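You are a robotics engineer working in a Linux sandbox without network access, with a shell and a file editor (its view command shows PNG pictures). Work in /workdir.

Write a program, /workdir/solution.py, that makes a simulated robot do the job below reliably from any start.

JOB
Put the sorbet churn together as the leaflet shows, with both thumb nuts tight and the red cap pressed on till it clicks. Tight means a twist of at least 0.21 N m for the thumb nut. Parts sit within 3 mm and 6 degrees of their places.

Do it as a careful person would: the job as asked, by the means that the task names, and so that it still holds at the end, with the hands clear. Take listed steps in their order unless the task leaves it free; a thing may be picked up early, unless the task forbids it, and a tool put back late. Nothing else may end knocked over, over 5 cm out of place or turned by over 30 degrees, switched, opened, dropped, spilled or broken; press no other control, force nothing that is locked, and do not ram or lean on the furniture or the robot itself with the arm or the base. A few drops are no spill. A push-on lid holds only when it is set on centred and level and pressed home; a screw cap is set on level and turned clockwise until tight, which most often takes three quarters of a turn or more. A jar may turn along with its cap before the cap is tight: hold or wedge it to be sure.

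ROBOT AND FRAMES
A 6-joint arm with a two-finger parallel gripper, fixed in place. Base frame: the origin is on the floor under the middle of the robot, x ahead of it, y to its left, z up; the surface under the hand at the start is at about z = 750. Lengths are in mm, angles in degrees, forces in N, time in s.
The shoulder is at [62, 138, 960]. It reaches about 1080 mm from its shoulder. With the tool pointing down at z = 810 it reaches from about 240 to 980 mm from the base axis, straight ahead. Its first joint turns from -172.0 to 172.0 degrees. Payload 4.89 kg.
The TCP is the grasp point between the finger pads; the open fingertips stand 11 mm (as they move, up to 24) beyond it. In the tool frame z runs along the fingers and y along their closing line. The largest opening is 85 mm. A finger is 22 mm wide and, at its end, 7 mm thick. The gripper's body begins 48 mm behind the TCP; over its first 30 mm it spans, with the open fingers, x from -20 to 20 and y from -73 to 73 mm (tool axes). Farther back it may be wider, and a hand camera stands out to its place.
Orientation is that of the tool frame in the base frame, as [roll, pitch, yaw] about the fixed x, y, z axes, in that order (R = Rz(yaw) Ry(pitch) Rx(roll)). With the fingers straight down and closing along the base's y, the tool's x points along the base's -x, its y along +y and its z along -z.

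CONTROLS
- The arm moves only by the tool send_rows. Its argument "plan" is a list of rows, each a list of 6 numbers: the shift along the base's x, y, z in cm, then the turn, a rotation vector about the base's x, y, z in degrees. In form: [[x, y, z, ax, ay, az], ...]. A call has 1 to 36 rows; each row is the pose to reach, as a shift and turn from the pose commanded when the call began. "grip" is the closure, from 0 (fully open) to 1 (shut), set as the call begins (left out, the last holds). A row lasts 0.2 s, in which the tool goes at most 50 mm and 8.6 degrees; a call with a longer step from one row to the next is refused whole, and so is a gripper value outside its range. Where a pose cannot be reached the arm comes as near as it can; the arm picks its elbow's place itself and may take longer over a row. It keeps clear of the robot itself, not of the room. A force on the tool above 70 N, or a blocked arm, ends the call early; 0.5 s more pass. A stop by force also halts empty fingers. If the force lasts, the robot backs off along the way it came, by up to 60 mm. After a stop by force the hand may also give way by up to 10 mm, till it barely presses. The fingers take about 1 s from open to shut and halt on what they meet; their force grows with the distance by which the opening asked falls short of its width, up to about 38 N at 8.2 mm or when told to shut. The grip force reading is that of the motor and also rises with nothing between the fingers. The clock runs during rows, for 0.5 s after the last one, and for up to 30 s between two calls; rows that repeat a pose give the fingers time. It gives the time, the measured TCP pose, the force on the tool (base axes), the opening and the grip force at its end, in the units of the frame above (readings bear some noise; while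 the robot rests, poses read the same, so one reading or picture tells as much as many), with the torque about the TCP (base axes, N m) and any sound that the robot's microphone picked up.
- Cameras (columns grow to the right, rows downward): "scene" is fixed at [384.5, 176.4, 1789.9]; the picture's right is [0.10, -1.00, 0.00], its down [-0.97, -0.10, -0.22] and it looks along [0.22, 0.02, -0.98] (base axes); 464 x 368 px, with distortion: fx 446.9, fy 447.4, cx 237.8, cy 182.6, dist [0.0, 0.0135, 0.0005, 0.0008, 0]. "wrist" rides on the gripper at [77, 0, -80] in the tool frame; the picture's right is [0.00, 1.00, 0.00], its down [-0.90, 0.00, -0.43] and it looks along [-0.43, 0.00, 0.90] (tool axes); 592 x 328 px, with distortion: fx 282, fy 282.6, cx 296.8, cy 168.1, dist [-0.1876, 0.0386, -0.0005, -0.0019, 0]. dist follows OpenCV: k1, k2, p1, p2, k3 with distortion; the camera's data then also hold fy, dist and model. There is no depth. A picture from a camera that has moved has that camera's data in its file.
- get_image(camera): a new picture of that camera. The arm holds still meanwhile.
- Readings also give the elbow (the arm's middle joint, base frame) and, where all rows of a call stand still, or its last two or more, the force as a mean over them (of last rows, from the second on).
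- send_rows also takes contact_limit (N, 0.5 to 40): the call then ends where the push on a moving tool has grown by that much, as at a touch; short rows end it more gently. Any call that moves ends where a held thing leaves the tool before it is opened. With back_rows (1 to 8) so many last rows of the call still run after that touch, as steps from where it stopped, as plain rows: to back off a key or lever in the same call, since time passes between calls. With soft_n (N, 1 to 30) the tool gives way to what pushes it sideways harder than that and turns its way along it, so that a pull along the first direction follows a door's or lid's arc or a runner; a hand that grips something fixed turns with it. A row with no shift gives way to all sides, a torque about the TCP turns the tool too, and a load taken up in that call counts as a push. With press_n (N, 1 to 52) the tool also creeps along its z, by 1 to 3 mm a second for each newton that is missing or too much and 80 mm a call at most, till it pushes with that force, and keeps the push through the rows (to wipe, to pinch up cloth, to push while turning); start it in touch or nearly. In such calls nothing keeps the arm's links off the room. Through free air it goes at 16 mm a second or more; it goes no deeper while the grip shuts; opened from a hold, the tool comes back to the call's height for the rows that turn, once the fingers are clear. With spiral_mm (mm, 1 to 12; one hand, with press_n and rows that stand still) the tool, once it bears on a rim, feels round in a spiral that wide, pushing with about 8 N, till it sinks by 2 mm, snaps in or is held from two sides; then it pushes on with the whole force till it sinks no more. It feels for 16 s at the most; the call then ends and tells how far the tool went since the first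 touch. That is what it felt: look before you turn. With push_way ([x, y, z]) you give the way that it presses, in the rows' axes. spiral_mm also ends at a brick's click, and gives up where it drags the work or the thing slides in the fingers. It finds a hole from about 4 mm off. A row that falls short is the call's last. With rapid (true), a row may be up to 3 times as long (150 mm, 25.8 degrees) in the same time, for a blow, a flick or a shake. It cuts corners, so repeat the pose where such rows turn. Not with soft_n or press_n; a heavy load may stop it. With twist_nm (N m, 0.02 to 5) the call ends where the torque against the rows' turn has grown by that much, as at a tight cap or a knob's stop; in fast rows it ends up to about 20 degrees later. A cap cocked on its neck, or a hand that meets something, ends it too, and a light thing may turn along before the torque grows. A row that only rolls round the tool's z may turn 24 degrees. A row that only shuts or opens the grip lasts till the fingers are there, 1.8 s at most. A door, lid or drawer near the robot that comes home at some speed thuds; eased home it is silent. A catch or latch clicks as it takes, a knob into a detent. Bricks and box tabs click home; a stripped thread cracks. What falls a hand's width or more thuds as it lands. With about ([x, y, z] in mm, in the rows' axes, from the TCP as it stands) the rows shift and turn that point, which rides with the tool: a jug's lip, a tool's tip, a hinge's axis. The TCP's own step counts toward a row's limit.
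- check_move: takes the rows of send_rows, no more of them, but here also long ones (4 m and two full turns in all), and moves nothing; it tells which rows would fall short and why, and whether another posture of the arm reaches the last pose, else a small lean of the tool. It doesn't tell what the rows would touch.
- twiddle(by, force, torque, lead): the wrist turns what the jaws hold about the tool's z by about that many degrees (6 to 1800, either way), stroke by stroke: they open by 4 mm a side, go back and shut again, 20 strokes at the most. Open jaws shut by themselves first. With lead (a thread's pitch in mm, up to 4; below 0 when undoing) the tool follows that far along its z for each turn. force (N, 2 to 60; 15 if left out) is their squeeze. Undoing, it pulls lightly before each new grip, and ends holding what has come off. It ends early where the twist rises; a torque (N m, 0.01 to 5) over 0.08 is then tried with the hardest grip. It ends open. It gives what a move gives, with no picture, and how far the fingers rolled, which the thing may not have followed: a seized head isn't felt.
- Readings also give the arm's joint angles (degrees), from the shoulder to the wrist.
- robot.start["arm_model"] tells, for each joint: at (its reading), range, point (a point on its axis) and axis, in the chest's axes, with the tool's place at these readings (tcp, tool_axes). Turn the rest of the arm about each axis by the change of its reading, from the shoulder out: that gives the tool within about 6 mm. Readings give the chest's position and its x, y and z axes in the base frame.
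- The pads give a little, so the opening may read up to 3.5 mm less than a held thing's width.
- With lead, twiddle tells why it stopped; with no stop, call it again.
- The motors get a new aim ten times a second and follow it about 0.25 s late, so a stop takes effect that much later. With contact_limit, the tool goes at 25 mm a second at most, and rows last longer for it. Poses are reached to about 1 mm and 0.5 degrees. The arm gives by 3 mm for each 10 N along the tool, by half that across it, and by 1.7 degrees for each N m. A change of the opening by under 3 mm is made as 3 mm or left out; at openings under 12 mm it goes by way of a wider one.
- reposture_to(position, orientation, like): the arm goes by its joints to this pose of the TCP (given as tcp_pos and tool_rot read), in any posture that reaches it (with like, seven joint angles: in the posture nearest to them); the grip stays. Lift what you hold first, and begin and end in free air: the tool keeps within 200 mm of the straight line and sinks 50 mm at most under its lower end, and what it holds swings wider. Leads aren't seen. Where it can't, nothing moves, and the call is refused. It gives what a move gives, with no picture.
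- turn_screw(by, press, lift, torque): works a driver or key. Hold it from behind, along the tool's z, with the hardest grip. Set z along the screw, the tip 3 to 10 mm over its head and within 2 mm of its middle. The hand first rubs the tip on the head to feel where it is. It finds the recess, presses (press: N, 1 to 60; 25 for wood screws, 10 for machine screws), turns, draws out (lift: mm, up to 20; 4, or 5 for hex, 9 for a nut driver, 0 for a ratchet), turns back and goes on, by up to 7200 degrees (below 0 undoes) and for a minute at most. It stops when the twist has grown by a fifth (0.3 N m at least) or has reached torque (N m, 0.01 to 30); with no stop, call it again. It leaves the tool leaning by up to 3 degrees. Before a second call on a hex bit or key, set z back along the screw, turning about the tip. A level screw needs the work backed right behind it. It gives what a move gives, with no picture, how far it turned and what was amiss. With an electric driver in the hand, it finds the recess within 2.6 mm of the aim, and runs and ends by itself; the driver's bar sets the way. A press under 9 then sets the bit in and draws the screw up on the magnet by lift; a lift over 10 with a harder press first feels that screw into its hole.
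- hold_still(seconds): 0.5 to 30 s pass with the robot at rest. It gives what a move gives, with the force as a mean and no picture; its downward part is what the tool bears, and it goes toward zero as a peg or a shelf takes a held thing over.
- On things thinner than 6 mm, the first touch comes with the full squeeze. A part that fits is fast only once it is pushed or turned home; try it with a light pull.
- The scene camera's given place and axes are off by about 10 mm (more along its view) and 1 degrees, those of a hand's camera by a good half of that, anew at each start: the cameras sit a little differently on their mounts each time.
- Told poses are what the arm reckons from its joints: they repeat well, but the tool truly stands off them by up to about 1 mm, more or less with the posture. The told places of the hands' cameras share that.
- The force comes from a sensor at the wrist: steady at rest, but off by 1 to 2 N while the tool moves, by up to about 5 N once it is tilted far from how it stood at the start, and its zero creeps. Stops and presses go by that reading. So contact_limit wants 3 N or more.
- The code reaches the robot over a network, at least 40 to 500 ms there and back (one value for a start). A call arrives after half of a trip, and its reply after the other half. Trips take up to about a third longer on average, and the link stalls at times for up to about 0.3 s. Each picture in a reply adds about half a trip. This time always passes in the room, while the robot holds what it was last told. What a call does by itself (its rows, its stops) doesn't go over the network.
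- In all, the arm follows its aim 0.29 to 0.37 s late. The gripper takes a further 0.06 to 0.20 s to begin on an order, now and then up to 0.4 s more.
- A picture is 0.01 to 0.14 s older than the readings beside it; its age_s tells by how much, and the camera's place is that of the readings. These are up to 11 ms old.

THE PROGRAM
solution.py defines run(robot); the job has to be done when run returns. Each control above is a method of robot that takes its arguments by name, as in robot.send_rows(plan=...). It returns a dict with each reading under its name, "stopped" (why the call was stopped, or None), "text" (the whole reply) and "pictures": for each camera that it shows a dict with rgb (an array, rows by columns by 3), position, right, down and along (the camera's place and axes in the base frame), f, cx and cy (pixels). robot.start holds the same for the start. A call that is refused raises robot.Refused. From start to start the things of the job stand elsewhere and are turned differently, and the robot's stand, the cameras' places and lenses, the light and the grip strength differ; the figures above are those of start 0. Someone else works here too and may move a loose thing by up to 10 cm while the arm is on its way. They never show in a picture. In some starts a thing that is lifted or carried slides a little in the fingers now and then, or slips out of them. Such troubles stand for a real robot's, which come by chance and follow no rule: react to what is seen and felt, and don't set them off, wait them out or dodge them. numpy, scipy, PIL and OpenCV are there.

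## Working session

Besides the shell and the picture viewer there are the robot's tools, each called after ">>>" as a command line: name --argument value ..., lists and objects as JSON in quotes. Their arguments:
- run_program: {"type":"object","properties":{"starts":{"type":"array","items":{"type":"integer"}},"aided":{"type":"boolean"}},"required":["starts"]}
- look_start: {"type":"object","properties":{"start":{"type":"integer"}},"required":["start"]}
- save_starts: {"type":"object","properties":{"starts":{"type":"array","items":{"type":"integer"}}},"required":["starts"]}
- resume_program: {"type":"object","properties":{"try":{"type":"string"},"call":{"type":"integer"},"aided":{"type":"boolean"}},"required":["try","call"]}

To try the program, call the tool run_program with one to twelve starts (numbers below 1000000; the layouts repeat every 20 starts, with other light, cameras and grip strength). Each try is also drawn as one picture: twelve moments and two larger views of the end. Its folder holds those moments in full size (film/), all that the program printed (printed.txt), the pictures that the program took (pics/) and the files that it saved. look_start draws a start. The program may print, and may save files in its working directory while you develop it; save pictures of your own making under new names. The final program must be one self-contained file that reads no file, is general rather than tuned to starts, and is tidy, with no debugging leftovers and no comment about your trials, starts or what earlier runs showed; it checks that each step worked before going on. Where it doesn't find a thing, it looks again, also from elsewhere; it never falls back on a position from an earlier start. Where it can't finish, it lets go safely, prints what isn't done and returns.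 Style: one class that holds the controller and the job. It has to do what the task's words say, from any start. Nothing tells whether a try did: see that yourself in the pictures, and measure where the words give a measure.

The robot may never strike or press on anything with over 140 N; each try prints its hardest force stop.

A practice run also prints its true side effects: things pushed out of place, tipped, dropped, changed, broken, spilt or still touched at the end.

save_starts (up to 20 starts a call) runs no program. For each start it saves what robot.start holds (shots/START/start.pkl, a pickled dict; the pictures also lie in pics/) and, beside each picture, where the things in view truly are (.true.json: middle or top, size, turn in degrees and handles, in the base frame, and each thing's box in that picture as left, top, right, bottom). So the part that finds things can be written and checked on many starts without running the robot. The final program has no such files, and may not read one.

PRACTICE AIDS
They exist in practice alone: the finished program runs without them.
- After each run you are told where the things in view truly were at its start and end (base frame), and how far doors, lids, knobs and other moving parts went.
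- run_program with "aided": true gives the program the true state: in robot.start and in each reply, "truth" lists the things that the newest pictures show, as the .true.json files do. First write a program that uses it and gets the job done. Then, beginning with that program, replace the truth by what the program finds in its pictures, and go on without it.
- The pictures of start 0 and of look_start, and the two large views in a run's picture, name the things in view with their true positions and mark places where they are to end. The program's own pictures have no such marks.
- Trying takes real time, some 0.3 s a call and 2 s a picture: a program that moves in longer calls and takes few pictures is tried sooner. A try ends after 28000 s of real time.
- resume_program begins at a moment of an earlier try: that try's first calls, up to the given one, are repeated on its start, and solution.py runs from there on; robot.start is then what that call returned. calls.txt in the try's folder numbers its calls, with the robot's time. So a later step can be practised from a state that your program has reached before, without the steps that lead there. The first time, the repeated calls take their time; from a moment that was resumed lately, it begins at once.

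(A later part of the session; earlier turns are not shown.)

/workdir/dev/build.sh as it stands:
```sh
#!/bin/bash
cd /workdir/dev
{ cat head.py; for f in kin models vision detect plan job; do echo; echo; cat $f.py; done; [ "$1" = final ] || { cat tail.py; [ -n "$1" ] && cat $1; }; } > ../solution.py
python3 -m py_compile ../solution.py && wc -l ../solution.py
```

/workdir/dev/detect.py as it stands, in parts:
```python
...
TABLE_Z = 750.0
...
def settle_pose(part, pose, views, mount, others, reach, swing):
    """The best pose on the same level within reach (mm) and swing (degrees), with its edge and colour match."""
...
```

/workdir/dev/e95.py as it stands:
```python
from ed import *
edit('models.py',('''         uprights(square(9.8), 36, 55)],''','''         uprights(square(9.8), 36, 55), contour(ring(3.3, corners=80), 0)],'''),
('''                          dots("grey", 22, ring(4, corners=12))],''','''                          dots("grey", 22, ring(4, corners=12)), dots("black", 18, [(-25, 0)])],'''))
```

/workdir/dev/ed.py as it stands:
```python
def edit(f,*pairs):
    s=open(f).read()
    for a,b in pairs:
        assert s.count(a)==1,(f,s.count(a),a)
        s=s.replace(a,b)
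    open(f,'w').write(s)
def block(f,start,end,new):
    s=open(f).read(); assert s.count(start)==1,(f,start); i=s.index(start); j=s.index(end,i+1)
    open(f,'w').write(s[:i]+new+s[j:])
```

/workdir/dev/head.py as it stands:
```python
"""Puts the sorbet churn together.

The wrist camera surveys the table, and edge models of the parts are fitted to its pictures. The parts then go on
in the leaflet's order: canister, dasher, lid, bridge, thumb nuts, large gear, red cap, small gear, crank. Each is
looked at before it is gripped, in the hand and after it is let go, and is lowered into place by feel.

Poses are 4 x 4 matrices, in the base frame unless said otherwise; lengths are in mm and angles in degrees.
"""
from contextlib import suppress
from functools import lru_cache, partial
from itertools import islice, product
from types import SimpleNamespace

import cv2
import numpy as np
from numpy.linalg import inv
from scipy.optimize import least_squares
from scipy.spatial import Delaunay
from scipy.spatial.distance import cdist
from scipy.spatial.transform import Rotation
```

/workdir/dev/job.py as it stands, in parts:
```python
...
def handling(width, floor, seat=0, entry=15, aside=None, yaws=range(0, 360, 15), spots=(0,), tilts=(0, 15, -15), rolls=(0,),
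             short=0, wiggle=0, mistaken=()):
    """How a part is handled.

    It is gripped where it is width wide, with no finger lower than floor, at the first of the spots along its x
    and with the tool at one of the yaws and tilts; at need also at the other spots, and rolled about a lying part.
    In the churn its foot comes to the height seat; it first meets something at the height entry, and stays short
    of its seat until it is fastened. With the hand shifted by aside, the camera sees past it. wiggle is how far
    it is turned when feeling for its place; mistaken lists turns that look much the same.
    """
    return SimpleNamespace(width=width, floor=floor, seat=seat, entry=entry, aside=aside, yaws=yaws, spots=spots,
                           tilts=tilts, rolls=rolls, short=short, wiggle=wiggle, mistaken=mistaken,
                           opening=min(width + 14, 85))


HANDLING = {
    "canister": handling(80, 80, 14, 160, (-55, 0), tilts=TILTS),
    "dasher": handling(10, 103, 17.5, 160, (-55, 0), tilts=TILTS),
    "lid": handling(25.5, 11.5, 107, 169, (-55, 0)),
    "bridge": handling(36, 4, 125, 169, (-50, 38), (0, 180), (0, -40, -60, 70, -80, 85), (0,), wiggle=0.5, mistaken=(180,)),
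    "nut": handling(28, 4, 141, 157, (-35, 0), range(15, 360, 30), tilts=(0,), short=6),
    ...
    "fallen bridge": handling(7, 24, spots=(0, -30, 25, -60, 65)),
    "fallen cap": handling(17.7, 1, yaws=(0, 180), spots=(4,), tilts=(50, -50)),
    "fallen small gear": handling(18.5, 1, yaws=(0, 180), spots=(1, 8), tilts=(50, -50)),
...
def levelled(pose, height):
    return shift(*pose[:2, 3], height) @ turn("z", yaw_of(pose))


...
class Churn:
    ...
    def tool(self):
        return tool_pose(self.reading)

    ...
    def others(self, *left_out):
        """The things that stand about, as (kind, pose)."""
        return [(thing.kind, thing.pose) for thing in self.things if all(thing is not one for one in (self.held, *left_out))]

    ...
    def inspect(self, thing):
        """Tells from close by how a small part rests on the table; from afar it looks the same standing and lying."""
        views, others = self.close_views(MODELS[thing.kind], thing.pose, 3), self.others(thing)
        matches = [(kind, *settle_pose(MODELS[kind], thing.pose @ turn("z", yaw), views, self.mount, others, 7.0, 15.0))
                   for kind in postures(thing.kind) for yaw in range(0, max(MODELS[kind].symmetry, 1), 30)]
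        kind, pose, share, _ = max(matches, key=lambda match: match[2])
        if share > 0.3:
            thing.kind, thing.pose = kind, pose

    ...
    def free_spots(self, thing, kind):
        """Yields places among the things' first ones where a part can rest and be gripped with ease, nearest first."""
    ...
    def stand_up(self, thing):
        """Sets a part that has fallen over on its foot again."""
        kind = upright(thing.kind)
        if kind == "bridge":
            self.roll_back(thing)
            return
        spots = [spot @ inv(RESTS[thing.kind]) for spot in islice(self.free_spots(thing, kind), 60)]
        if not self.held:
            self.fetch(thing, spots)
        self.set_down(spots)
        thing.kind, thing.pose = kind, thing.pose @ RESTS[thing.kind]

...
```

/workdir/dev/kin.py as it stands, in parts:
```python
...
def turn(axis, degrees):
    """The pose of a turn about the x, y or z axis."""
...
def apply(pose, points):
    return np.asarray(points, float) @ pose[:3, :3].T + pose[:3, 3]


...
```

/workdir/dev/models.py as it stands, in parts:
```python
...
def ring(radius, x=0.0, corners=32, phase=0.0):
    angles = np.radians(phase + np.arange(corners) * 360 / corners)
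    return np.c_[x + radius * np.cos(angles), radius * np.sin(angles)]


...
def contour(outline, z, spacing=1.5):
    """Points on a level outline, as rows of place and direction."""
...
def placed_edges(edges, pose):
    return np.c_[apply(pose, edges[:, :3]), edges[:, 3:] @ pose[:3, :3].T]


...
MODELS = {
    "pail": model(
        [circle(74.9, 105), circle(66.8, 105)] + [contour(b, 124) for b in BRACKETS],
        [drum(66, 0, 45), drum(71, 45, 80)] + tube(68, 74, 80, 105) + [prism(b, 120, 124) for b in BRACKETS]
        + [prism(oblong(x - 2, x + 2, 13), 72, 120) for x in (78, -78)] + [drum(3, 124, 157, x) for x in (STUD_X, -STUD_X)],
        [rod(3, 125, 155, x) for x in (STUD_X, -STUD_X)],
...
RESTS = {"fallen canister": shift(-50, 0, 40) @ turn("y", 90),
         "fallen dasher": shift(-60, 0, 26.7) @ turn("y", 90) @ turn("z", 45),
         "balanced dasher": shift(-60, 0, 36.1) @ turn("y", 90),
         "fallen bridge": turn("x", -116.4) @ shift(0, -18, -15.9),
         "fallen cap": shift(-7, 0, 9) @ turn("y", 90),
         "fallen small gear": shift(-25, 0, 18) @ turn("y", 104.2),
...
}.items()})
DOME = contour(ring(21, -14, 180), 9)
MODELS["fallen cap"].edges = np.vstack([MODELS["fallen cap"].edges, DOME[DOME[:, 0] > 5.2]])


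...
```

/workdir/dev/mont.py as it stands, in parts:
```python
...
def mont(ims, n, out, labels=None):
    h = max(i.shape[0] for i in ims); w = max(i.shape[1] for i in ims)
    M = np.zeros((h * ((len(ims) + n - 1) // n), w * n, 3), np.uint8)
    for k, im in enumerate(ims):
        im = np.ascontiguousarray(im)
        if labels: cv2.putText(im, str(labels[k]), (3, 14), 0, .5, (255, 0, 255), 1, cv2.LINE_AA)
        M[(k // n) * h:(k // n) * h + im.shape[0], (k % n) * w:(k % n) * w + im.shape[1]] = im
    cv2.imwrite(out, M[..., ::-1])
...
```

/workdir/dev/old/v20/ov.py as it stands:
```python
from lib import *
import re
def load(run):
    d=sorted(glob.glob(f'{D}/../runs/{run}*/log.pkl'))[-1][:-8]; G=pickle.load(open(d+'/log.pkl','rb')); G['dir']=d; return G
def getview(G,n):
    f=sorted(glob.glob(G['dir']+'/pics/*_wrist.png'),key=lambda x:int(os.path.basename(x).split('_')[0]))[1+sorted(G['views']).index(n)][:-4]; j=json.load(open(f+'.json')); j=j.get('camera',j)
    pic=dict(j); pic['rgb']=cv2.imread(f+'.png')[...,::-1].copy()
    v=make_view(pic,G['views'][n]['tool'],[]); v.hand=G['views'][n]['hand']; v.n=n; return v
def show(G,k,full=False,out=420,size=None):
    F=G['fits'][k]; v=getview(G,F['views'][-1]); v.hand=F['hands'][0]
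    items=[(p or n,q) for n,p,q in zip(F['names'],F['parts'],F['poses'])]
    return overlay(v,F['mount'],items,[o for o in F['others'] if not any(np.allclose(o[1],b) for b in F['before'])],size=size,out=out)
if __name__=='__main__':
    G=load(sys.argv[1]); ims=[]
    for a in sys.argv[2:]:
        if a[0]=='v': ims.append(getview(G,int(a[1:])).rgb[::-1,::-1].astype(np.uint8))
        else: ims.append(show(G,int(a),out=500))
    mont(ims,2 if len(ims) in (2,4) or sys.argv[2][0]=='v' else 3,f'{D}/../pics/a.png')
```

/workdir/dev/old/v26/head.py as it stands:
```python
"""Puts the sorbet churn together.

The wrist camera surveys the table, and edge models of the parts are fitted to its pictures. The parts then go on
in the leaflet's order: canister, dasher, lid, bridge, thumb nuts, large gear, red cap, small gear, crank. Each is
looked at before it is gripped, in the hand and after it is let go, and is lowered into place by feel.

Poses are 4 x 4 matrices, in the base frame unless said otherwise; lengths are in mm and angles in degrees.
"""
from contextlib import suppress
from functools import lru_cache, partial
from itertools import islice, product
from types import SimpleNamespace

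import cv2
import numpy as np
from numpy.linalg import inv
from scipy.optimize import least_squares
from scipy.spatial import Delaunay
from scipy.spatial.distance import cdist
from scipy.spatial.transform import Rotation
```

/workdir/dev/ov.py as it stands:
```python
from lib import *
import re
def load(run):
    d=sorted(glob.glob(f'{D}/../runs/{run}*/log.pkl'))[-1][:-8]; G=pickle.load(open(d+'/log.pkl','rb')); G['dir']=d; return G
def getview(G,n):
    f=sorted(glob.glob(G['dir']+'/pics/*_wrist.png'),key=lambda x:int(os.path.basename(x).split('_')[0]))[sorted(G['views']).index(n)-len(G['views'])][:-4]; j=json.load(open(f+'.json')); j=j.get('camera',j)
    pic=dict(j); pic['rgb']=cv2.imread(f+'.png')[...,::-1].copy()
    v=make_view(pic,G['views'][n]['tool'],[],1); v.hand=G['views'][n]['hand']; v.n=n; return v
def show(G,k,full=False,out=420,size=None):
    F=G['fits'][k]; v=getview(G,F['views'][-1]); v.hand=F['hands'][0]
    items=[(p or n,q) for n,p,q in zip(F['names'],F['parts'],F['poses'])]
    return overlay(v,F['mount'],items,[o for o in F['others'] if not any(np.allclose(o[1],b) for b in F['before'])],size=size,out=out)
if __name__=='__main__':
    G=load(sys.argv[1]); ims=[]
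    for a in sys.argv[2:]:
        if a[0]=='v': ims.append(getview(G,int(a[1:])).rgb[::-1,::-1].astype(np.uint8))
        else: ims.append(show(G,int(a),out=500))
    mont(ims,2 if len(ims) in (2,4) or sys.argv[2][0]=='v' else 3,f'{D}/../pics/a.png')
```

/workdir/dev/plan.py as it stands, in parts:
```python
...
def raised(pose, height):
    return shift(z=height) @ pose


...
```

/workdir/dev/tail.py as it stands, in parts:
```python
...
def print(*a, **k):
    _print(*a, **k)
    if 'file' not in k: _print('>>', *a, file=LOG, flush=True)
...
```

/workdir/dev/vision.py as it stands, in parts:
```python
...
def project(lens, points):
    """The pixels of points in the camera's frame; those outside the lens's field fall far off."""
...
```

```bash
cd /workdir/dev; grep -v "^view\|^fit.*v\[.*, .*, " ../runs/056_start423/log.txt | tail -62 | cut -c1-190; grep "fit.* \(fallen \)\?cap" ../runs/056_start423/log.txt | cut -c1-130 | head -40
```

```text
== look_again cap
#3 t940.7 3r[0.1,-0.3,0.5,0.1,-0.1,-0.0]  p=469.9,-59.9,1045.4 r=-179.9,-0.1,180.0 F=0.5,0.4,-0.5 T=-0.06,0.07,0.00 w=7.7 mean force: [0.59, 0.53, -0.57] | joints allow a turn about the tool
#5 t944.1 12r[10.0,310.0,0.0,0.0,0.0,0.0]  p=480.1,249.6,1044.9 r=179.9,0.0,179.9 F=0.3,0.2,-0.8 T=-0.04,0.05,-0.01 w=7.7 mean force: [0.19, 1.07, -0.47] | joints allow a turn about the tool
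#7 t947.5 12r[-40.0,310.0,0.0,0.0,0.0,10.0]  p=439.8,559.4,1045.4 r=-180.0,0.3,-169.8 F=0.1,0.2,-0.8 T=-0.03,0.03,0.00 w=7.7 mean force: [-0.02, 0.87, -0.3] | joints allow a turn about the t
#9 t950.1 8r[200.0,-40.0,0.0,0.0,0.0,20.0]  p=640.3,519.5,1045.1 r=-179.9,0.2,-150.2 F=-0.5,0.8,-0.5 T=-0.10,-0.06,-0.01 w=7.7 mean force: [0.42, 0.72, -0.19] | joints allow a turn about the
#11 t953.1 10r[120.0,-90.0,0.0,0.0,0.0,-60.0]  p=760.2,429.6,1045.5 r=179.9,0.1,150.1 F=0.2,1.2,-0.2 T=-0.19,0.03,0.00 w=7.7 mean force: [0.34, 0.97, -0.26] | joints allow a turn about the t
#13 t957.7 18r[-30.0,-100.0,0.0,0.0,0.0,120.0]  p=730.0,329.6,1045.3 r=179.7,0.1,-90.2 F=0.2,0.7,-0.4 T=-0.12,0.05,-0.01 w=7.7 mean force: [0.25, 0.68, -0.62] | joints allow a turn about the
#15 t961.5 14r[-30.0,-130.0,0.0,0.0,0.0,-90.0]  p=700.6,200.1,1045.7 r=179.9,0.3,-179.7 F=0.2,1.3,0.0 T=-0.17,0.04,0.00 w=7.7 mean force: [0.1, 0.95, -0.24] | joints allow a turn about the t
#17 t965.3 14r[60.0,-50.0,0.0,0.0,0.0,-90.0]  p=760.4,149.8,1045.0 r=-179.9,0.0,90.0 F=-0.4,0.5,-0.8 T=-0.07,-0.05,0.00 w=7.7 mean force: [-0.18, 0.61, -0.54] | joints allow a turn about the
#19 t969.2 14r[-60.0,-210.0,0.0,0.0,0.0,90.0]  p=699.8,-60.3,1045.3 r=179.9,0.1,179.9 F=0.4,1.3,-0.5 T=-0.19,0.08,0.00 w=7.7 mean force: [0.06, 1.01, -0.66] | joints allow a turn about the t
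== close_views
#21 t986.4 12r[-100.3,197.0,-197.1,0.0,0.0,12.9]  p=600.1,136.5,848.7 r=180.0,0.1,-167.3 F=-0.2,0.9,-0.4 T=-0.14,-0.02,-0.02 w=7.7 mean force: [0.34, 0.71, -0.89] | joints allow a turn about
#23 t989.4 10r[0.0,0.0,0.0,0.0,0.0,60.0]  p=600.1,136.6,848.2 r=-180.0,0.1,-107.2 F=0.2,1.0,-0.2 T=-0.13,0.02,0.00 w=7.7 mean force: [0.4, 0.85, -0.34] | joints allow a turn about the tool's
#25 t994.0 18r[0.0,0.0,0.0,-0.0,-0.0,-120.0]  p=600.1,136.7,848.4 r=180.0,0.1,133.1 F=0.4,0.6,-0.3 T=-0.09,0.08,0.01 w=7.7 mean force: [0.37, 0.74, -0.26] | joints allow a turn about the too
== fit_part fallen cap dasher
== stand_up fallen cap
== pick fallen cap
#27 t998.2 2r[0.0,0.0,0.0,0.0,0.0,0.0] {'grip': 0.63} p=600.1,136.7,848.4 r=180.0,0.1,132.7 F=1.0,0.6,-0.4 T=-0.08,0.16,0.00 w=31.7 mean force: [0.72, 0.63, -0.34] | joints allow a turn abou
#28 t999.4 2r[0.0,0.0,0.0,0.0,0.0,0.0]  p=600.1,136.7,848.4 r=180.0,0.1,132.7 F=0.7,0.6,-0.3 T=-0.08,0.12,0.00 w=31.7 mean force: [0.76, 0.59, -0.41] | joints allow a turn about the tool's z
#29 t1003.2 15r[68.2,-85.4,4.7,37.9,32.6,-4.0]  p=667.5,51.2,853.2 r=-179.7,-49.8,128.4 F=-0.7,-0.6,-1.3 T=0.16,0.06,-0.10 w=31.7 mean force: [-0.59, -0.77, -2.06] | joints allow a turn abou
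fit28 fallen cap v[30] 599.8 136.6 750.0 0.0 0.0 -51.4 d=-0.1,1.0,0.0,0.0,0.0,0.0 s=0.61
fit29 fallen cap v[30] 599.8 136.6 750.0 0.0 0.0 -51.3 d=-0.0,1.0,0.0,0.0,0.0,0.0 s=0.61
#31 t1005.1 4r[-35.9,44.9,-48.2,-0.0,-0.0,0.1]  p=631.9,95.8,805.0 r=-179.7,-49.7,128.3 F=-0.4,-0.9,-1.5 T=0.21,0.09,-0.10 w=31.7 mean force: [-0.51, -0.57, -2.41] | joints allow a turn abou
fit30 fallen cap v[32] 599.8 136.4 750.0 0.0 0.0 -51.7 d=0.1,-0.2,0.0,0.0,0.0,-0.4 s=0.52
fit31 fallen cap v[30, 32] 599.8 136.5 750.0 0.0 0.0 -51.7 d=-0.0,0.1,0.0,0.0,0.0,0.1 s=0.59
#33 t1006.6 2r[-0.2,-0.3,0.0,-0.0,0.0,-0.3]  p=631.9,95.8,805.1 r=-179.7,-49.7,128.4 F=-0.5,-1.1,-1.5 T=0.22,0.09,-0.12 w=31.7 joints allow a turn about the tool's z of: [150.0, -200.0]
#34 t1008.0 3r[-0.1,0.2,-0.4,0.2,0.0,-0.1]  p=631.9,95.9,804.1 r=179.6,-50.0,128.3 F=-0.6,-0.6,-1.7 T=0.21,0.10,-0.11 w=31.7 joints allow a turn about the tool's z of: [150.0, -200.0]
#35 t1012.2 17r[-21.3,27.2,-28.8,0.0,0.0,0.0] {'contact_limit': 6} p=610.9,123.4,775.6 r=179.6,-50.0,128.3 F=-0.7,-1.1,-1.2 T=0.20,0.04,-0.14 w=31.7 joints allow a turn about the tool's z of
#36 t1013.7 2r[0.0,0.0,0.0,0.0,0.0,0.0] {'grip': 0.91} p=610.5,123.1,775.6 r=179.7,-50.0,128.3 F=-0.6,-1.2,-1.4 T=0.22,0.06,-0.12 w=18.0 mean force: [-0.57, -1.18, -1.45] | joints allow a tu
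#37 t1014.9 2r[0.0,0.0,0.0,0.0,0.0,0.0]  p=610.5,123.1,775.6 r=179.6,-50.0,128.3 F=-0.6,-1.2,-1.2 T=0.21,0.05,-0.13 w=18.0 mean force: [-0.54, -1.16, -1.42] | joints allow a turn about the t
fit32 whole v[38] 602.8 132.9 764.7 -0.0 0.1 -50.1 d=0.3,-0.4,-0.0,0.0,-0.0,1.5 s=0.51
fit33 whole v[38] 602.6 133.2 764.8 -0.0 -3.3 -51.6 d=0.1,-0.1,0.1,-0.3,-0.2,-0.0 s=0.59
#39 t1017.2 6r[0.0,0.0,20.0,0.0,0.0,0.0]  p=610.1,123.3,795.8 r=179.7,-50.1,128.3 F=-0.7,-0.2,-2.4 T=0.20,0.13,-0.09 w=18.0 joints allow a turn about the tool's z of: [140.0, -200.0]
== set_down
#40 t1022.0 20r[-17.9,-2.5,82.9,-32.9,-87.5,45.7]  p=592.6,121.3,879.1 r=177.3,40.3,-172.7 F=2.0,2.3,-0.8 T=-0.19,0.12,-0.20 w=18.0 joints allow a turn about the tool's z of: [180.0, -160.0]
#41 t1023.6 4r[-8.8,1.0,-69.4,0.0,-0.0,0.0]  p=583.7,121.5,809.3 r=177.3,40.2,-172.7 F=2.9,2.5,-0.9 T=-0.19,0.22,-0.19 w=18.0 mean force: [2.81, 2.44, -0.57] | joints allow a turn about the 
fit34 whole v[42] 594.4 123.7 796.4 98.4 -88.2 -89.7 d=-0.0,-0.0,0.1,0.0,-0.1,-0.0 s=0.41
fit35 whole v[42] 595.3 123.8 795.6 160.2 -84.6 -151.5 d=-0.7,-0.1,0.1,0.1,-0.4,-0.0 s=0.49
>> Not done: there is no room to put the fallen cap down. Not fitted: crank, small gear, cap.
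== leave
== draw_out
== set_down
#43 t1029.0 20r[3.1,-5.7,-0.3,97.2,39.0,-100.0]  p=587.5,116.4,808.8 r=162.5,-45.9,58.1 F=2.6,2.1,-2.2 T=-0.02,0.03,-0.07 w=18.0 joints allow a turn about the tool's z of: [50.0, -290.0]
#44 t1030.6 4r[0.0,-1.3,2.3,10.4,5.6,-8.5]  p=586.4,114.7,811.0 r=179.4,-49.9,36.9 F=2.8,1.9,-2.3 T=0.04,0.06,-0.03 w=18.0 mean force: [2.85, 2.03, -1.96] | joints allow a turn about the too
fit36 whole v[45] 596.8 122.4 800.1 0.1 -0.1 -143.1 d=-0.0,-0.0,0.1,-0.0,0.0,0.0 s=0.33
fit37 whole v[45] 597.4 122.8 799.7 0.1 -5.1 -143.4 d=-0.1,-0.1,0.4,-0.3,0.4,-0.3 s=0.53
#46 t1032.3 3r[0.0,0.0,-5.1,0.0,-0.0,-0.0]  p=586.5,114.6,806.2 r=179.4,-49.9,37.0 F=3.1,1.9,-1.2 T=-0.05,0.16,0.00 w=18.0 joints allow a turn about the tool's z of: [40.0, -310.0]
#47 t1037.1 20r[0.0,0.0,-23.8,0.0,0.0,0.0] {'contact_limit': 4} p=586.4,114.7,782.4 r=179.4,-49.9,37.0 F=2.7,2.6,-1.6 T=-0.08,0.09,-0.09 w=18.0 joints allow a turn about the tool's z of: [40
#48 t1039.5 13r[0.0,0.0,-14.2,0.0,0.0,0.0] {'contact_limit': 4} p=586.9,114.6,775.5 r=179.4,-50.0,37.0 F=2.9,2.3,-0.5 T=-0.06,0.11,-0.06 w=18.0 joints allow a turn about the tool's z of: [40
== let_go fallen cap
#49 t1041.1 2r[0.0,0.0,0.0,0.0,0.0,0.0] {'grip': 0.63} p=586.9,114.6,775.5 r=179.4,-49.9,37.0 F=2.7,2.0,-1.4 T=-0.02,0.10,-0.04 w=31.9 mean force: [2.94, 2.11, -1.31] | joints allow a turn a
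#50 t1042.3 2r[0.0,0.0,0.0,0.0,0.0,0.0]  p=586.9,114.6,775.5 r=179.4,-49.9,37.0 F=3.1,2.2,-1.5 T=-0.03,0.14,-0.03 w=31.9 mean force: [2.89, 2.09, -1.39] | joints allow a turn about the tool'
#51 t1044.9 9r[-27.8,-20.4,28.9,0.0,0.0,0.0]  p=559.4,94.5,804.2 r=179.4,-50.0,37.0 F=2.7,1.9,-2.1 T=0.03,0.03,-0.04 w=31.9 joints allow a turn about the tool's z of: [40.0, -300.0]
#52 t1049.7 20r[-33.9,-123.3,188.6,-61.5,-10.9,87.1]  p=525.4,-28.4,992.6 r=166.8,5.0,138.1 F=1.1,0.7,-1.4 T=-0.05,0.08,-0.01 w=31.9 joints allow a turn about the tool's z of: [160.0, -190.0
#53 t1052.1 8r[-55.1,-31.1,51.5,-10.9,9.4,41.3]  p=470.3,-59.7,1044.9 r=-179.9,0.2,179.9 F=0.0,0.3,-0.6 T=-0.04,-0.01,0.00 w=31.9 mean force: [-0.33, 0.35, -0.26] | joints allow a turn about
RSS 193 cpu 19
fit4 cap v[16, 18, 20] 483.2 31.4 750.0 0.0 0.0 0.0 d=-0.1,-0.2,0.0,0.0,0.0,0.0 s=0.02
fit6 cap v[16, 18, 20] 599.5 137.1 750.0 0.0 0.0 0.0 d=0.5,0.1,0.0,0.0,0.0,0.0 s=0.51
fit7 cap v[16, 18, 20] 369.7 -322.4 750.0 0.0 0.0 0.0 d=1.7,-0.4,0.0,0.0,0.0,0.0 s=0.31
fit8 cap v[16, 18, 20] 431.1 -49.6 750.0 0.0 0.0 0.0 d=1.1,0.4,0.0,0.0,0.0,0.0 s=0.20
fit9 cap v[16, 18, 20] 365.4 -349.5 750.0 0.0 0.0 0.0 d=0.4,0.5,0.0,0.0,0.0,0.0 s=0.44
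fit10 fallen cap v[16, 18, 20] 599.7 137.0 750.0 0.0 0.0 -51.3 d=-0.3,-0.0,0.0,0.0,0.0,-3.3 s=0.70
fit11 fallen cap v[16, 18, 20] 367.6 -320.2 750.0 0.0 0.0 173.0 d=0.6,2.8,0.0,0.0,0.0,-0.3 s=0.44
fit12 fallen cap v[16, 18, 20] 365.1 -338.6 750.0 0.0 0.0 173.0 d=0.1,0.4,0.0,0.0,0.0,-0.3 s=0.36
fit13 fallen cap v[16, 18, 20] 919.8 -273.1 750.0 0.0 0.0 -116.9 d=0.8,-0.1,0.0,0.0,0.0,0.4 s=0.15
fit14 fallen cap v[16, 18, 20] 599.7 137.0 750.0 0.0 0.0 -51.9 d=-0.0,-0.0,0.0,0.0,0.0,-0.6 s=0.70
fit15 cap v[22, 24, 26] 598.9 137.5 750.0 0.0 0.0 -51.9 d=-0.8,0.5,0.0,0.0,0.0,0.0 s=0.37
fit16 fallen cap v[22, 24, 26] 599.9 136.7 750.0 0.0 0.0 -51.4 d=0.2,-0.3,0.0,0.0,0.0,0.5 s=0.61
fit17 fallen cap v[22, 24, 26] 599.8 136.8 750.0 0.0 0.0 -48.7 d=0.1,-0.2,0.0,0.0,0.0,-10.8 s=0.57
fit18 fallen cap v[22, 24, 26] 600.5 137.9 750.0 0.0 0.0 25.4 d=-0.2,-0.0,0.0,0.0,0.0,1.3 s=0.35
fit19 fallen cap v[22, 24, 26] 600.3 138.7 750.0 0.0 0.0 40.4 d=-1.5,0.8,0.0,0.0,0.0,2.3 s=0.34
fit20 fallen cap v[22, 24, 26] 599.9 138.3 750.0 0.0 0.0 55.5 d=-0.8,0.3,0.0,0.0,0.0,-0.6 s=0.34
fit21 fallen cap v[22, 24, 26] 598.7 138.2 750.0 0.0 0.0 126.2 d=-1.0,0.3,0.0,0.0,0.0,12.1 s=0.52
fit22 fallen cap v[22, 24, 26] 598.6 138.3 750.0 0.0 0.0 128.9 d=-0.1,0.4,0.0,0.0,0.0,0.8 s=0.54
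fit23 fallen cap v[22, 24, 26] 598.5 138.3 750.0 0.0 0.0 132.6 d=0.8,0.3,0.0,0.0,0.0,-9.5 s=0.54
fit24 fallen cap v[22, 24, 26] 597.9 136.9 750.0 0.0 0.0 -157.6 d=0.2,-0.1,0.0,0.0,0.0,2.3 s=0.36
fit25 fallen cap v[22, 24, 26] 597.5 136.3 750.0 0.0 0.0 -142.8 d=-0.2,1.3,0.0,0.0,0.0,-0.9 s=0.38
fit26 fallen cap v[22, 24, 26] 598.7 136.0 750.0 0.0 0.0 -124.4 d=-0.1,0.0,0.0,0.0,0.0,-0.5 s=0.37
fit27 fallen cap v[22, 24, 26] 599.9 136.5 750.0 0.0 0.0 -54.1 d=0.2,0.6,0.0,0.0,0.0,11.8 s=0.60
== fit_part fallen cap dasher
fit28 fallen cap v[30] 599.8 136.6 750.0 0.0 0.0 -51.4 d=-0.1,1.0,0.0,0.0,0.0,0.0 s=0.61
fit29 fallen cap v[30] 599.8 136.6 750.0 0.0 0.0 -51.3 d=-0.0,1.0,0.0,0.0,0.0,0.0 s=0.61
fit30 fallen cap v[32] 599.8 136.4 750.0 0.0 0.0 -51.7 d=0.1,-0.2,0.0,0.0,0.0,-0.4 s=0.52
fit31 fallen cap v[30, 32] 599.8 136.5 750.0 0.0 0.0 -51.7 d=-0.0,0.1,0.0,0.0,0.0,0.1 s=0.59
>> Not done: there is no room to put the fallen cap down. Not fitted: crank, small gear, cap.
```

```bash
cd /workdir/dev; cat > t72.py <<'E'
from ov import *
G=load('056_start423'); F=G['fits'][16]; ims=[]
for n in (22,24,26,30,32,38,42,45):
    v=getview(G,n); pose=F['poses'][0]
    k={38:33,42:35,45:37}.get(n)
    P=pose[:3,3]+(0,0,9) if not k else G['fits'][k]['poses'][0][:3,3]+(0,0,-4)
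    c=project(v.lens,apply(inv(v.tool@F['mount']),P[None]))[0]; s=400/70
    ims.append(cv2.warpAffine(v.rgb,np.array([[-s,0,200+s*c[0]],[0,-s,200+s*c[1]]]),(400,400),flags=cv2.INTER_CUBIC).clip(0,255).astype(np.uint8))
mont(ims,4,f'{D}/../pics/a.png')
E
python3 t72.py
```

```text
(no output)
```

View /workdir/pics/a.png

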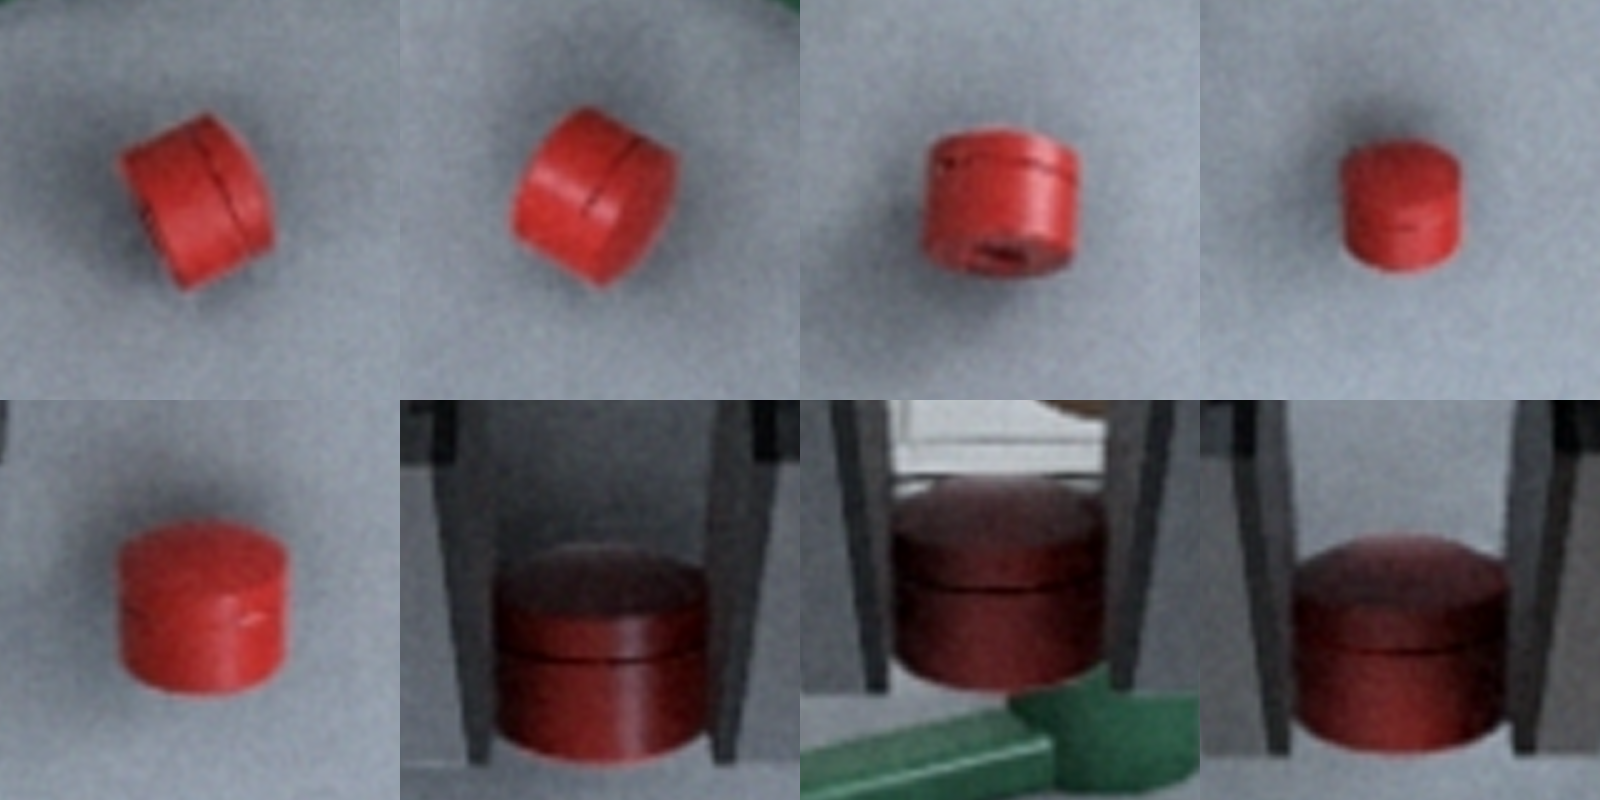

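```bash
cd /workdir/dev; python3 - <<'E'
from ed import *
edit('models.py',
('''DOME = contour(ring(21, -14, 180), 9)
MODELS["fallen cap"].edges = np.vstack([MODELS["fallen cap"].edges, DOME[DOME[:, 0] > 5.2]])
''','''CAP_DOME, CAP_HOLE = contour(ring(21, -14, 180), 9), placed_edges(contour(ring(3.2, corners=40), 0), RESTS["fallen cap"])
MODELS["fallen cap"].edges = np.vstack([MODELS["fallen cap"].edges, CAP_DOME[CAP_DOME[:, 0] > 5.2], CAP_HOLE])
'''))
edit('job.py',
('spots=(4,), tilts=(50, -50))','spots=(4,), tilts=(50, -50), short=2.5)'),
('thing.pose, 3), self.others(thing)\n        matches = [(kind','thing.pose, 5), self.others(thing)\n        matches = [(kind'),
('''        spots = [spot @ inv(RESTS[thing.kind]) for spot in islice(self.free_spots(thing, kind), 60)]
''','''        spots = [raised(spot, HANDLING[thing.kind].short) @ inv(RESTS[thing.kind])
                 for spot in islice(self.free_spots(thing, kind), 60)]
'''),
('thing.kind, thing.pose = kind, thing.pose @ RESTS[thing.kind]','thing.kind, thing.pose = kind, levelled(thing.pose @ RESTS[thing.kind], TABLE_Z)'),
('''    In the churn its foot comes to the height seat; it first meets something at the height entry, and stays short
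    of its seat until it is fastened. With the hand shifted by aside, the camera sees past it. wiggle is how far
    it is turned when feeling for its place; mistaken lists turns that look much the same.
''','''    In the churn its foot comes to the height seat; it first meets something at the height entry, and stays short
    of its seat until it is fastened (a lying part, when stood up, stays that short of the table). With the hand
    shifted by aside, the camera sees past it. wiggle is how far it is turned when feeling for its place; mistaken
    lists turns that look much the same.
'''))
E
cat > t73.py <<'E'
from ov import *
G=load('056_start423'); F=G['fits'][16]
for ns in ([22,24,26],[22],[24],[26],[16,18,20],[30],[32]):
    views=[getview(G,n) for n in ns]
    print(ns,[round(float(settle_pose(MODELS['fallen cap'],F['poses'][0]@turn('z',y),views,F['mount'],F['others'],7.,15.)[1]),2) for y in (0,180)])
E
python3 t73.py; ./build.sh x7.py
```

```text
[22, 24, 26] [0.59, 0.47]
[22] [0.6, 0.38]
[24] [0.54, 0.35]
[26] [0.55, 0.6]
[16, 18, 20] [0.76, 0.6]
[30] [0.61, 0.57]
[32] [0.52, 0.42]
1666 ../solution.py
```

>>> resume_program --try "054_start423" --call 309

```text
start 423: the program ran to its end; ended at 1118 s after 88 calls; force stops 0; side effects: none; picture: runs/057_start423/film.png
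truly, at the start (base frame, mm): churn pail middle [681.0, 290.0, 828.0], turned -176.0 degrees; churn canister middle [816.0, 518.0, 800.0], turned 178.0 degrees; churn dasher middle [663.0, 551.0, 825.0], turned -122.0 degrees; canister lid middle [545.0, 508.0, 762.0], turned 163.0 degrees; gear bridge middle [514.0, 293.0, 773.0], turned -84.0 degrees; large gear middle [746.0, 137.0, 760.0], turned -86.0 degrees; small gear middle [592.0, 14.0, 778.0], turned 120.0 degrees; churn crank middle [650.0, 144.0, 772.0], turned 127.0 degrees; thumb nut middle [534.0, 75.0, 758.0], turned 177.0 degrees; thumb nut middle [658.0, 23.0, 758.0], turned -91.0 degrees; shaft cap middle [483.0, 32.0, 757.0], turned 117.0 degrees
truly, at the end (base frame, mm): churn pail middle [681.0, 290.0, 828.0], turned -176.0 degrees; churn canister middle [681.0, 291.0, 814.0], turned -85.0 degrees; canister lid middle [681.0, 292.0, 869.0], turned 150.0 degrees; gear bridge middle [681.0, 291.0, 898.0], turned -176.0 degrees; large gear middle [681.0, 292.0, 901.0], turned -86.0 degrees; small gear middle [592.0, 14.0, 778.0], turned 120.0 degrees; churn crank middle [650.0, 144.0, 772.0], turned 127.0 degrees; thumb nut middle [594.0, 284.0, 899.0], turned 175.0 degrees; thumb nut middle [769.0, 297.0, 899.0], turned -95.0 degrees; shaft cap middle [681.0, 292.0, 918.0], turned -95.0 degrees
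Not done: test over. Not fitted: crank, small gear.
```

```bash
cd /workdir/dev; L=../runs/057_start423/log.txt; grep "fit.* \(fallen \)\?cap v\[26" $L | awk '{print $2,$3,$(NF-2),$NF}' | tr '\n' ';'; echo; awk '/== set_down/{f=1} f' $L | grep -v "^view" | sed 's/ mean force.*joints allow[^|]*//; s/ joints allow[^|]*//' | cut -c1-210 | head -64
```

```text
cap v[26, -51.4 s=0.34;fallen cap -50.5 s=0.60;fallen cap -48.8 s=0.59;fallen cap 22.0 s=0.31;fallen cap 41.3 s=0.30;fallen cap 61.4 s=0.26;fallen cap 124.8 s=0.42;fallen cap 129.6 s=0.44;fallen cap 132.3 s=0.45;fallen cap -156.9 s=0.35;fallen cap -141.2 s=0.39;fallen cap -124.3 s=0.33;fallen cap -52.6 s=0.58;
== set_down
#48 t1048.7 20r[-18.0,-2.7,84.1,-31.7,-88.0,45.8]  p=592.2,120.3,880.4 r=177.1,40.3,-172.2 F=2.7,2.5,-0.7 T=-0.22,0.22,-0.19 w=18.0
#49 t1050.3 4r[-8.4,1.0,-68.1,-0.0,0.0,-0.0]  p=583.7,121.8,811.7 r=177.1,40.2,-172.2 F=2.4,2.5,-0.1 T=-0.21,0.23,-0.20 w=18.0
fit34 whole v[50] 594.4 124.1 798.7 95.3 -87.8 -85.7 d=-0.0,-0.0,-0.1,0.0,-0.0,-0.0 s=0.36
fit35 whole v[50] 595.2 124.3 798.1 154.6 -84.0 -145.1 d=-0.8,-0.1,0.2,0.5,-0.7,0.0 s=0.54
#51 t1051.8 2r[0.0,0.0,-4.9,-0.0,0.0,0.0]  p=583.7,121.6,806.5 r=177.1,40.2,-172.2 F=2.6,2.0,-0.3 T=-0.15,0.23,-0.15 w=18.0
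#52 t1056.6 20r[0.0,0.0,-23.8,0.0,0.0,0.0] {'contact_limit': 4} p=584.2,121.5,783.1 r=177.1,40.2,-172.2 F=3.1,1.8,-0.5 T=-0.14,0.29,-0.13 w=18.0
#53 t1059.0 13r[0.0,0.0,-14.2,0.0,0.0,0.0] {'contact_limit': 4} p=584.3,121.5,776.4 r=177.1,40.2,-172.2 F=2.5,2.2,0.3 T=-0.17,0.24,-0.16 w=18.0| stopped in row 9: the force on the tool changed by as much as was
== let_go fallen cap
#54 t1060.6 2r[0.0,0.0,0.0,0.0,0.0,0.0] {'grip': 0.63} p=584.3,121.5,776.4 r=177.1,40.2,-172.2 F=2.7,2.1,-0.3 T=-0.16,0.26,-0.16 w=31.9
#55 t1061.8 2r[0.0,0.0,0.0,0.0,0.0,0.0]  p=584.3,121.5,776.4 r=177.1,40.2,-172.2 F=2.4,2.1,-0.1 T=-0.18,0.25,-0.17 w=31.9
#56 t1064.4 9r[-28.4,-6.0,34.4,0.0,0.0,0.0]  p=555.5,115.7,810.2 r=177.1,40.2,-172.2 F=3.1,1.8,-0.9 T=-0.11,0.23,-0.14 w=31.9
== pick cap
#57 t1066.0 2r[0.0,0.0,0.0,0.0,0.0,0.0] {'grip': 0.63} p=555.6,115.7,810.2 r=177.1,40.2,-172.2 F=2.9,2.1,-0.9 T=-0.14,0.23,-0.16 w=31.9
#58 t1067.2 2r[0.0,0.0,0.0,0.0,0.0,0.0]  p=555.6,115.7,810.2 r=177.1,40.2,-172.2 F=3.1,2.0,-1.1 T=-0.13,0.23,-0.16 w=31.9
#59 t1071.0 14r[44.7,9.3,86.6,-8.6,39.2,0.7]  p=600.1,124.9,897.4 r=179.8,0.1,-170.4 F=-0.5,0.2,0.2 T=-0.03,-0.07,0.01 w=31.9
fit36 cap v[60] 600.9 125.3 750.0 0.0 0.0 9.5 d=-0.1,0.3,0.0,0.0,0.0,0.0 s=0.77
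fit37 cap v[60] 600.8 125.3 750.0 0.0 0.0 9.5 d=-0.0,0.0,0.0,0.0,0.0,0.0 s=0.77
#61 t1072.9 4r[0.8,0.3,-75.0,0.0,0.0,0.0]  p=601.1,124.9,821.9 r=179.8,0.1,-170.4 F=0.3,0.7,-0.1 T=-0.10,0.03,0.01 w=31.9
fit38 cap v[62] 600.8 125.3 750.0 0.0 0.0 9.5 d=0.0,-0.0,0.0,0.0,0.0,0.0 s=0.80
fit39 cap v[60, 62] 600.8 125.3 750.0 0.0 0.0 9.5 d=-0.0,0.0,0.0,0.0,0.0,0.0 s=0.84
#63 t1074.5 2r[-0.0,-0.0,0.0,0.0,0.0,0.0]  p=601.1,124.9,822.0 r=179.8,0.1,-170.4 F=0.2,0.5,-0.2 T=-0.08,0.01,0.00 w=31.9
#64 t1075.9 3r[-0.1,0.2,0.2,-0.1,0.0,-0.0]  p=601.2,125.4,822.3 r=179.8,0.1,-170.4 F=0.3,1.0,-0.1 T=-0.14,0.04,-0.01 w=31.9
#65 t1080.1 17r[-0.0,-0.1,-45.0,0.0,0.0,0.0] {'contact_limit': 6} p=600.8,125.1,777.0 r=179.8,0.1,-170.4 F=0.6,0.7,-0.2 T=-0.08,0.07,0.01 w=31.9
#66 t1081.7 2r[0.0,0.0,0.0,0.0,0.0,0.0] {'grip': 0.91} p=600.8,125.1,777.2 r=179.8,0.1,-170.4 F=0.3,0.8,0.1 T=-0.09,0.03,0.01 w=17.6
#67 t1082.8 2r[0.0,0.0,0.0,0.0,0.0,0.0]  p=600.8,125.1,777.2 r=179.8,0.1,-170.4 F=0.3,0.6,0.0 T=-0.07,0.04,0.02 w=17.6
fit40 whole v[68] 601.1 125.2 760.2 -0.0 -0.0 9.6 d=0.3,-0.0,0.0,0.0,0.0,0.0 s=0.69
fit41 whole v[68] 600.9 125.2 760.5 -0.0 -0.2 9.6 d=0.0,-0.0,0.3,0.0,-0.2,0.0 s=0.70
#69 t1085.2 6r[0.0,0.0,20.0,0.0,0.0,0.0]  p=600.7,125.0,797.0 r=179.8,0.1,-170.4 F=-0.2,0.8,-0.8 T=-0.12,-0.04,-0.01 w=17.6
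== bring dasher
#70 t1088.8 13r[108.4,175.9,168.5,0.3,-0.1,9.8]  p=709.5,301.1,966.2 r=179.5,0.0,-161.0 F=-0.1,0.4,-0.1 T=-0.07,-0.03,0.00 w=17.6
fit42 whole v[71] 709.5 301.2 949.2 0.2 0.1 19.0 d=-0.0,-0.0,-0.0,-0.0,0.0,0.0 s=0.73
fit43 whole v[71] 710.1 301.4 948.3 0.2 0.1 19.0 d=-0.1,-0.1,0.6,-0.0,0.1,0.0 s=0.72
fit44 whole v[71] 682.3 291.3 750.0 0.0 0.0 3.8 d=0.5,0.3,0.0,0.0,0.0,-0.3 s=0.64
fit45 dasher v[71] 681.3 291.9 767.5 0.0 0.0 3.9 d=-0.3,0.0,0.0,0.0,0.0,-0.0 s=0.64
#72 t1091.6 3r[-28.2,-9.6,-8.0,0.0,-0.0,-0.3]  p=680.9,291.6,957.8 r=179.8,0.4,-161.0 F=0.3,1.3,-0.1 T=-0.17,0.02,0.00 w=17.6
== insert
fit46 whole v[73] 681.0 291.7 940.9 -0.0 -0.3 19.0 d=0.0,-0.0,0.0,-0.0,0.0,-0.0 s=0.73
fit47 whole v[73] 681.6 291.9 940.0 -0.0 -0.3 19.0 d=-0.1,-0.1,0.7,0.0,-0.0,0.0 s=0.73
#74 t1093.2 2r[-0.0,0.0,-9.0,0.0,-0.0,-0.0]  p=681.0,291.8,948.9 r=179.8,0.3,-161.0 F=-0.3,0.9,0.2 T=-0.12,-0.04,0.01 w=17.6
#75 t1096.2 14r[0.0,0.0,-14.7,0.0,0.0,0.0] {'contact_limit': 4} p=681.5,291.6,939.8 r=179.8,0.4,-161.0 F=-0.6,0.6,1.0 T=-0.08,-0.08,-0.01 w=17.6| stopped in row 12: the force on the tool changed by as much as w
HEIGHT cap 0.7,-0.2,1.6,0.1,-0.3,0.1
== press
#76 t1097.6 3r[0.0,0.0,-1.5,0.0,0.0,0.0]  p=681.5,291.6,939.7 r=179.8,0.4,-161.0 F=-0.5,0.7,2.8 T=-0.09,-0.06,0.00 w=17.6
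#77 t1099.0 3r[0.0,0.0,-1.5,0.0,0.0,0.0]  p=681.7,291.6,939.6 r=179.8,0.4,-161.0 F=-1.2,0.6,6.7 T=-0.09,-0.09,-0.01 w=17.6
#78 t1100.3 3r[0.0,0.0,-1.5,0.0,0.0,0.0]  p=681.3,291.7,939.5 r=179.9,0.6,-161.0 F=0.0,0.5,8.6 T=-0.12,-0.09,-0.01 w=17.6
#79 t1101.7 3r[0.0,0.0,-1.5,0.0,0.0,0.0]  p=681.3,291.8,938.7 r=179.8,0.5,-161.0 F=-1.1,0.3,10.6 T=-0.09,0.03,0.00 w=17.6| heard: snap
#80 t1103.3 4r[0.4,-0.0,4.9,0.1,-0.4,0.1]  p=681.3,291.8,938.8 r=179.8,0.4,-161.0 F=-0.2,0.6,0.5 T=-0.06,-0.02,0.00 w=17.6
== let_go cap
#81 t1104.9 2r[0.0,0.0,0.0,0.0,0.0,0.0] {'grip': 0.63} p=681.4,291.8,938.8 r=179.8,0.4,-161.0 F=-0.3,0.6,0.2 T=-0.08,-0.04,0.00 w=31.7
#82 t1106.0 2r[0.0,0.0,0.0,0.0,0.0,0.0]  p=681.4,291.7,938.8 r=179.8,0.4,-161.0 F=-0.4,0.8,0.2 T=-0.10,-0.05,0.00 w=31.7
#83 t1108.6 9r[-0.3,-0.3,45.0,0.0,0.0,0.0]  p=681.2,291.7,983.4 r=179.8,0.4,-161.0 F=-0.2,0.6,-0.8 T=-0.06,-0.03,-0.03 w=31.7
== check_seated cap
#84 t1110.6 2r[0.0,0.0,0.0,0.0,0.0,0.0] {'grip': 0.0} p=681.2,291.7,983.4 r=179.8,0.4,-161.0 F=-0.1,0.5,-0.7 T=-0.05,-0.02,-0.02 w=85.1
#85 t1111.8 2r[0.0,0.0,0.0,0.0,0.0,0.0]  p=681.2,291.8,983.4 r=179.8,0.4,-161.0 F=0.0,0.5,-0.8 T=-0.06,0.00,-0.02 w=85.1
#86 t1113.2 3r[0.0,0.0,0.0,0.0,0.0,0.0]  p=681.2,291.7,983.4 r=179.8,0.4,-161.0 F=-0.1,0.2,-1.1 T=-0.02,-0.02,-0.02 w=85.1
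fit48 cap v[87] 681.7 291.9 911.6 0.0 0.0 18.9 d=-0.0,-0.1,0.6,0.0,0.0,0.0 s=0.77
>> Not done: test over. Not fitted: crank, small gear.
== leave
#88 t1117.7 17r[-211.1,-351.2,60.8,-0.4,0.5,-19.0]  p=469.8,-60.0,1044.4 r=-179.7,0.0,-179.9 F=0.5,1.2,-0.4 T=-0.13,0.07,0.00 w=85.1
RSS 193 cpu 28
```

```bash
cd /workdir/dev; ./build.sh final; python3 unused.py; awk 'length>125' ../solution.py | wc -l; diff old/final_v26.py ../solution.py
```

```text
1584 ../solution.py
method __init__
def run
0
298a299
>          "fallen cap": shift(-7, 0, 9) @ turn("y", 90),
306a308
>     "fallen cap": [dots("red", 16, list(product((-4, 0, 3), (-4, 0, 4))))],
312a315,316
> CAP_DOME, CAP_HOLE = contour(ring(21, -14, 180), 9), placed_edges(contour(ring(3.2, corners=40), 0), RESTS["fallen cap"])
> MODELS["fallen cap"].edges = np.vstack([MODELS["fallen cap"].edges, CAP_DOME[CAP_DOME[:, 0] > 5.2], CAP_HOLE])
852,853c856,858
<     of its seat until it is fastened. With the hand shifted by aside, the camera sees past it. wiggle is how far
<     it is turned when feeling for its place; mistaken lists turns that look much the same.
---
>     of its seat until it is fastened (a lying part, when stood up, stays that short of the table). With the hand
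>     shifted by aside, the camera sees past it. wiggle is how far it is turned when feeling for its place; mistaken
>     lists turns that look much the same.
873a879
>     "fallen cap": handling(17.7, 1, yaws=(0, 180), spots=(4,), tilts=(50, -50), short=2.5),
1174a1181,1189
>     def inspect(self, thing):
>         """Tells from close by how a small part rests on the table; from afar it looks the same standing and lying."""
>         views, others = self.close_views(MODELS[thing.kind], thing.pose, 5), self.others(thing)
>         matches = [(kind, *settle_pose(MODELS[kind], thing.pose @ turn("z", yaw), views, self.mount, others, 7.0, 15.0))
>                    for kind in postures(thing.kind) for yaw in range(0, max(MODELS[kind].symmetry, 1), 30)]
>         kind, pose, share, _ = max(matches, key=lambda match: match[2])
>         if share > 0.3:
>             thing.kind, thing.pose = kind, pose
> 
1184a1200,1201
>                 if upright(wanted.kind) == "cap" and not self.held:
>                     self.inspect(wanted)
1338c1355,1356
<         spots = [spot @ inv(RESTS[thing.kind]) for spot in islice(self.free_spots(thing, kind), 60)]
---
>         spots = [raised(spot, HANDLING[thing.kind].short) @ inv(RESTS[thing.kind])
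>                  for spot in islice(self.free_spots(thing, kind), 60)]
1342c1360
<         thing.kind, thing.pose = kind, thing.pose @ RESTS[thing.kind]
---
>         thing.kind, thing.pose = kind, levelled(thing.pose @ RESTS[thing.kind], TABLE_Z)
```

```bash
cd /workdir/dev; mkdir -p old/v27; cp head.py kin.py models.py vision.py detect.py plan.py job.py old/v27/; cp ../solution.py old/final_v27.py; tail -3 ../solution.py
```

```text
def run(robot):
    Churn(robot).run()
```

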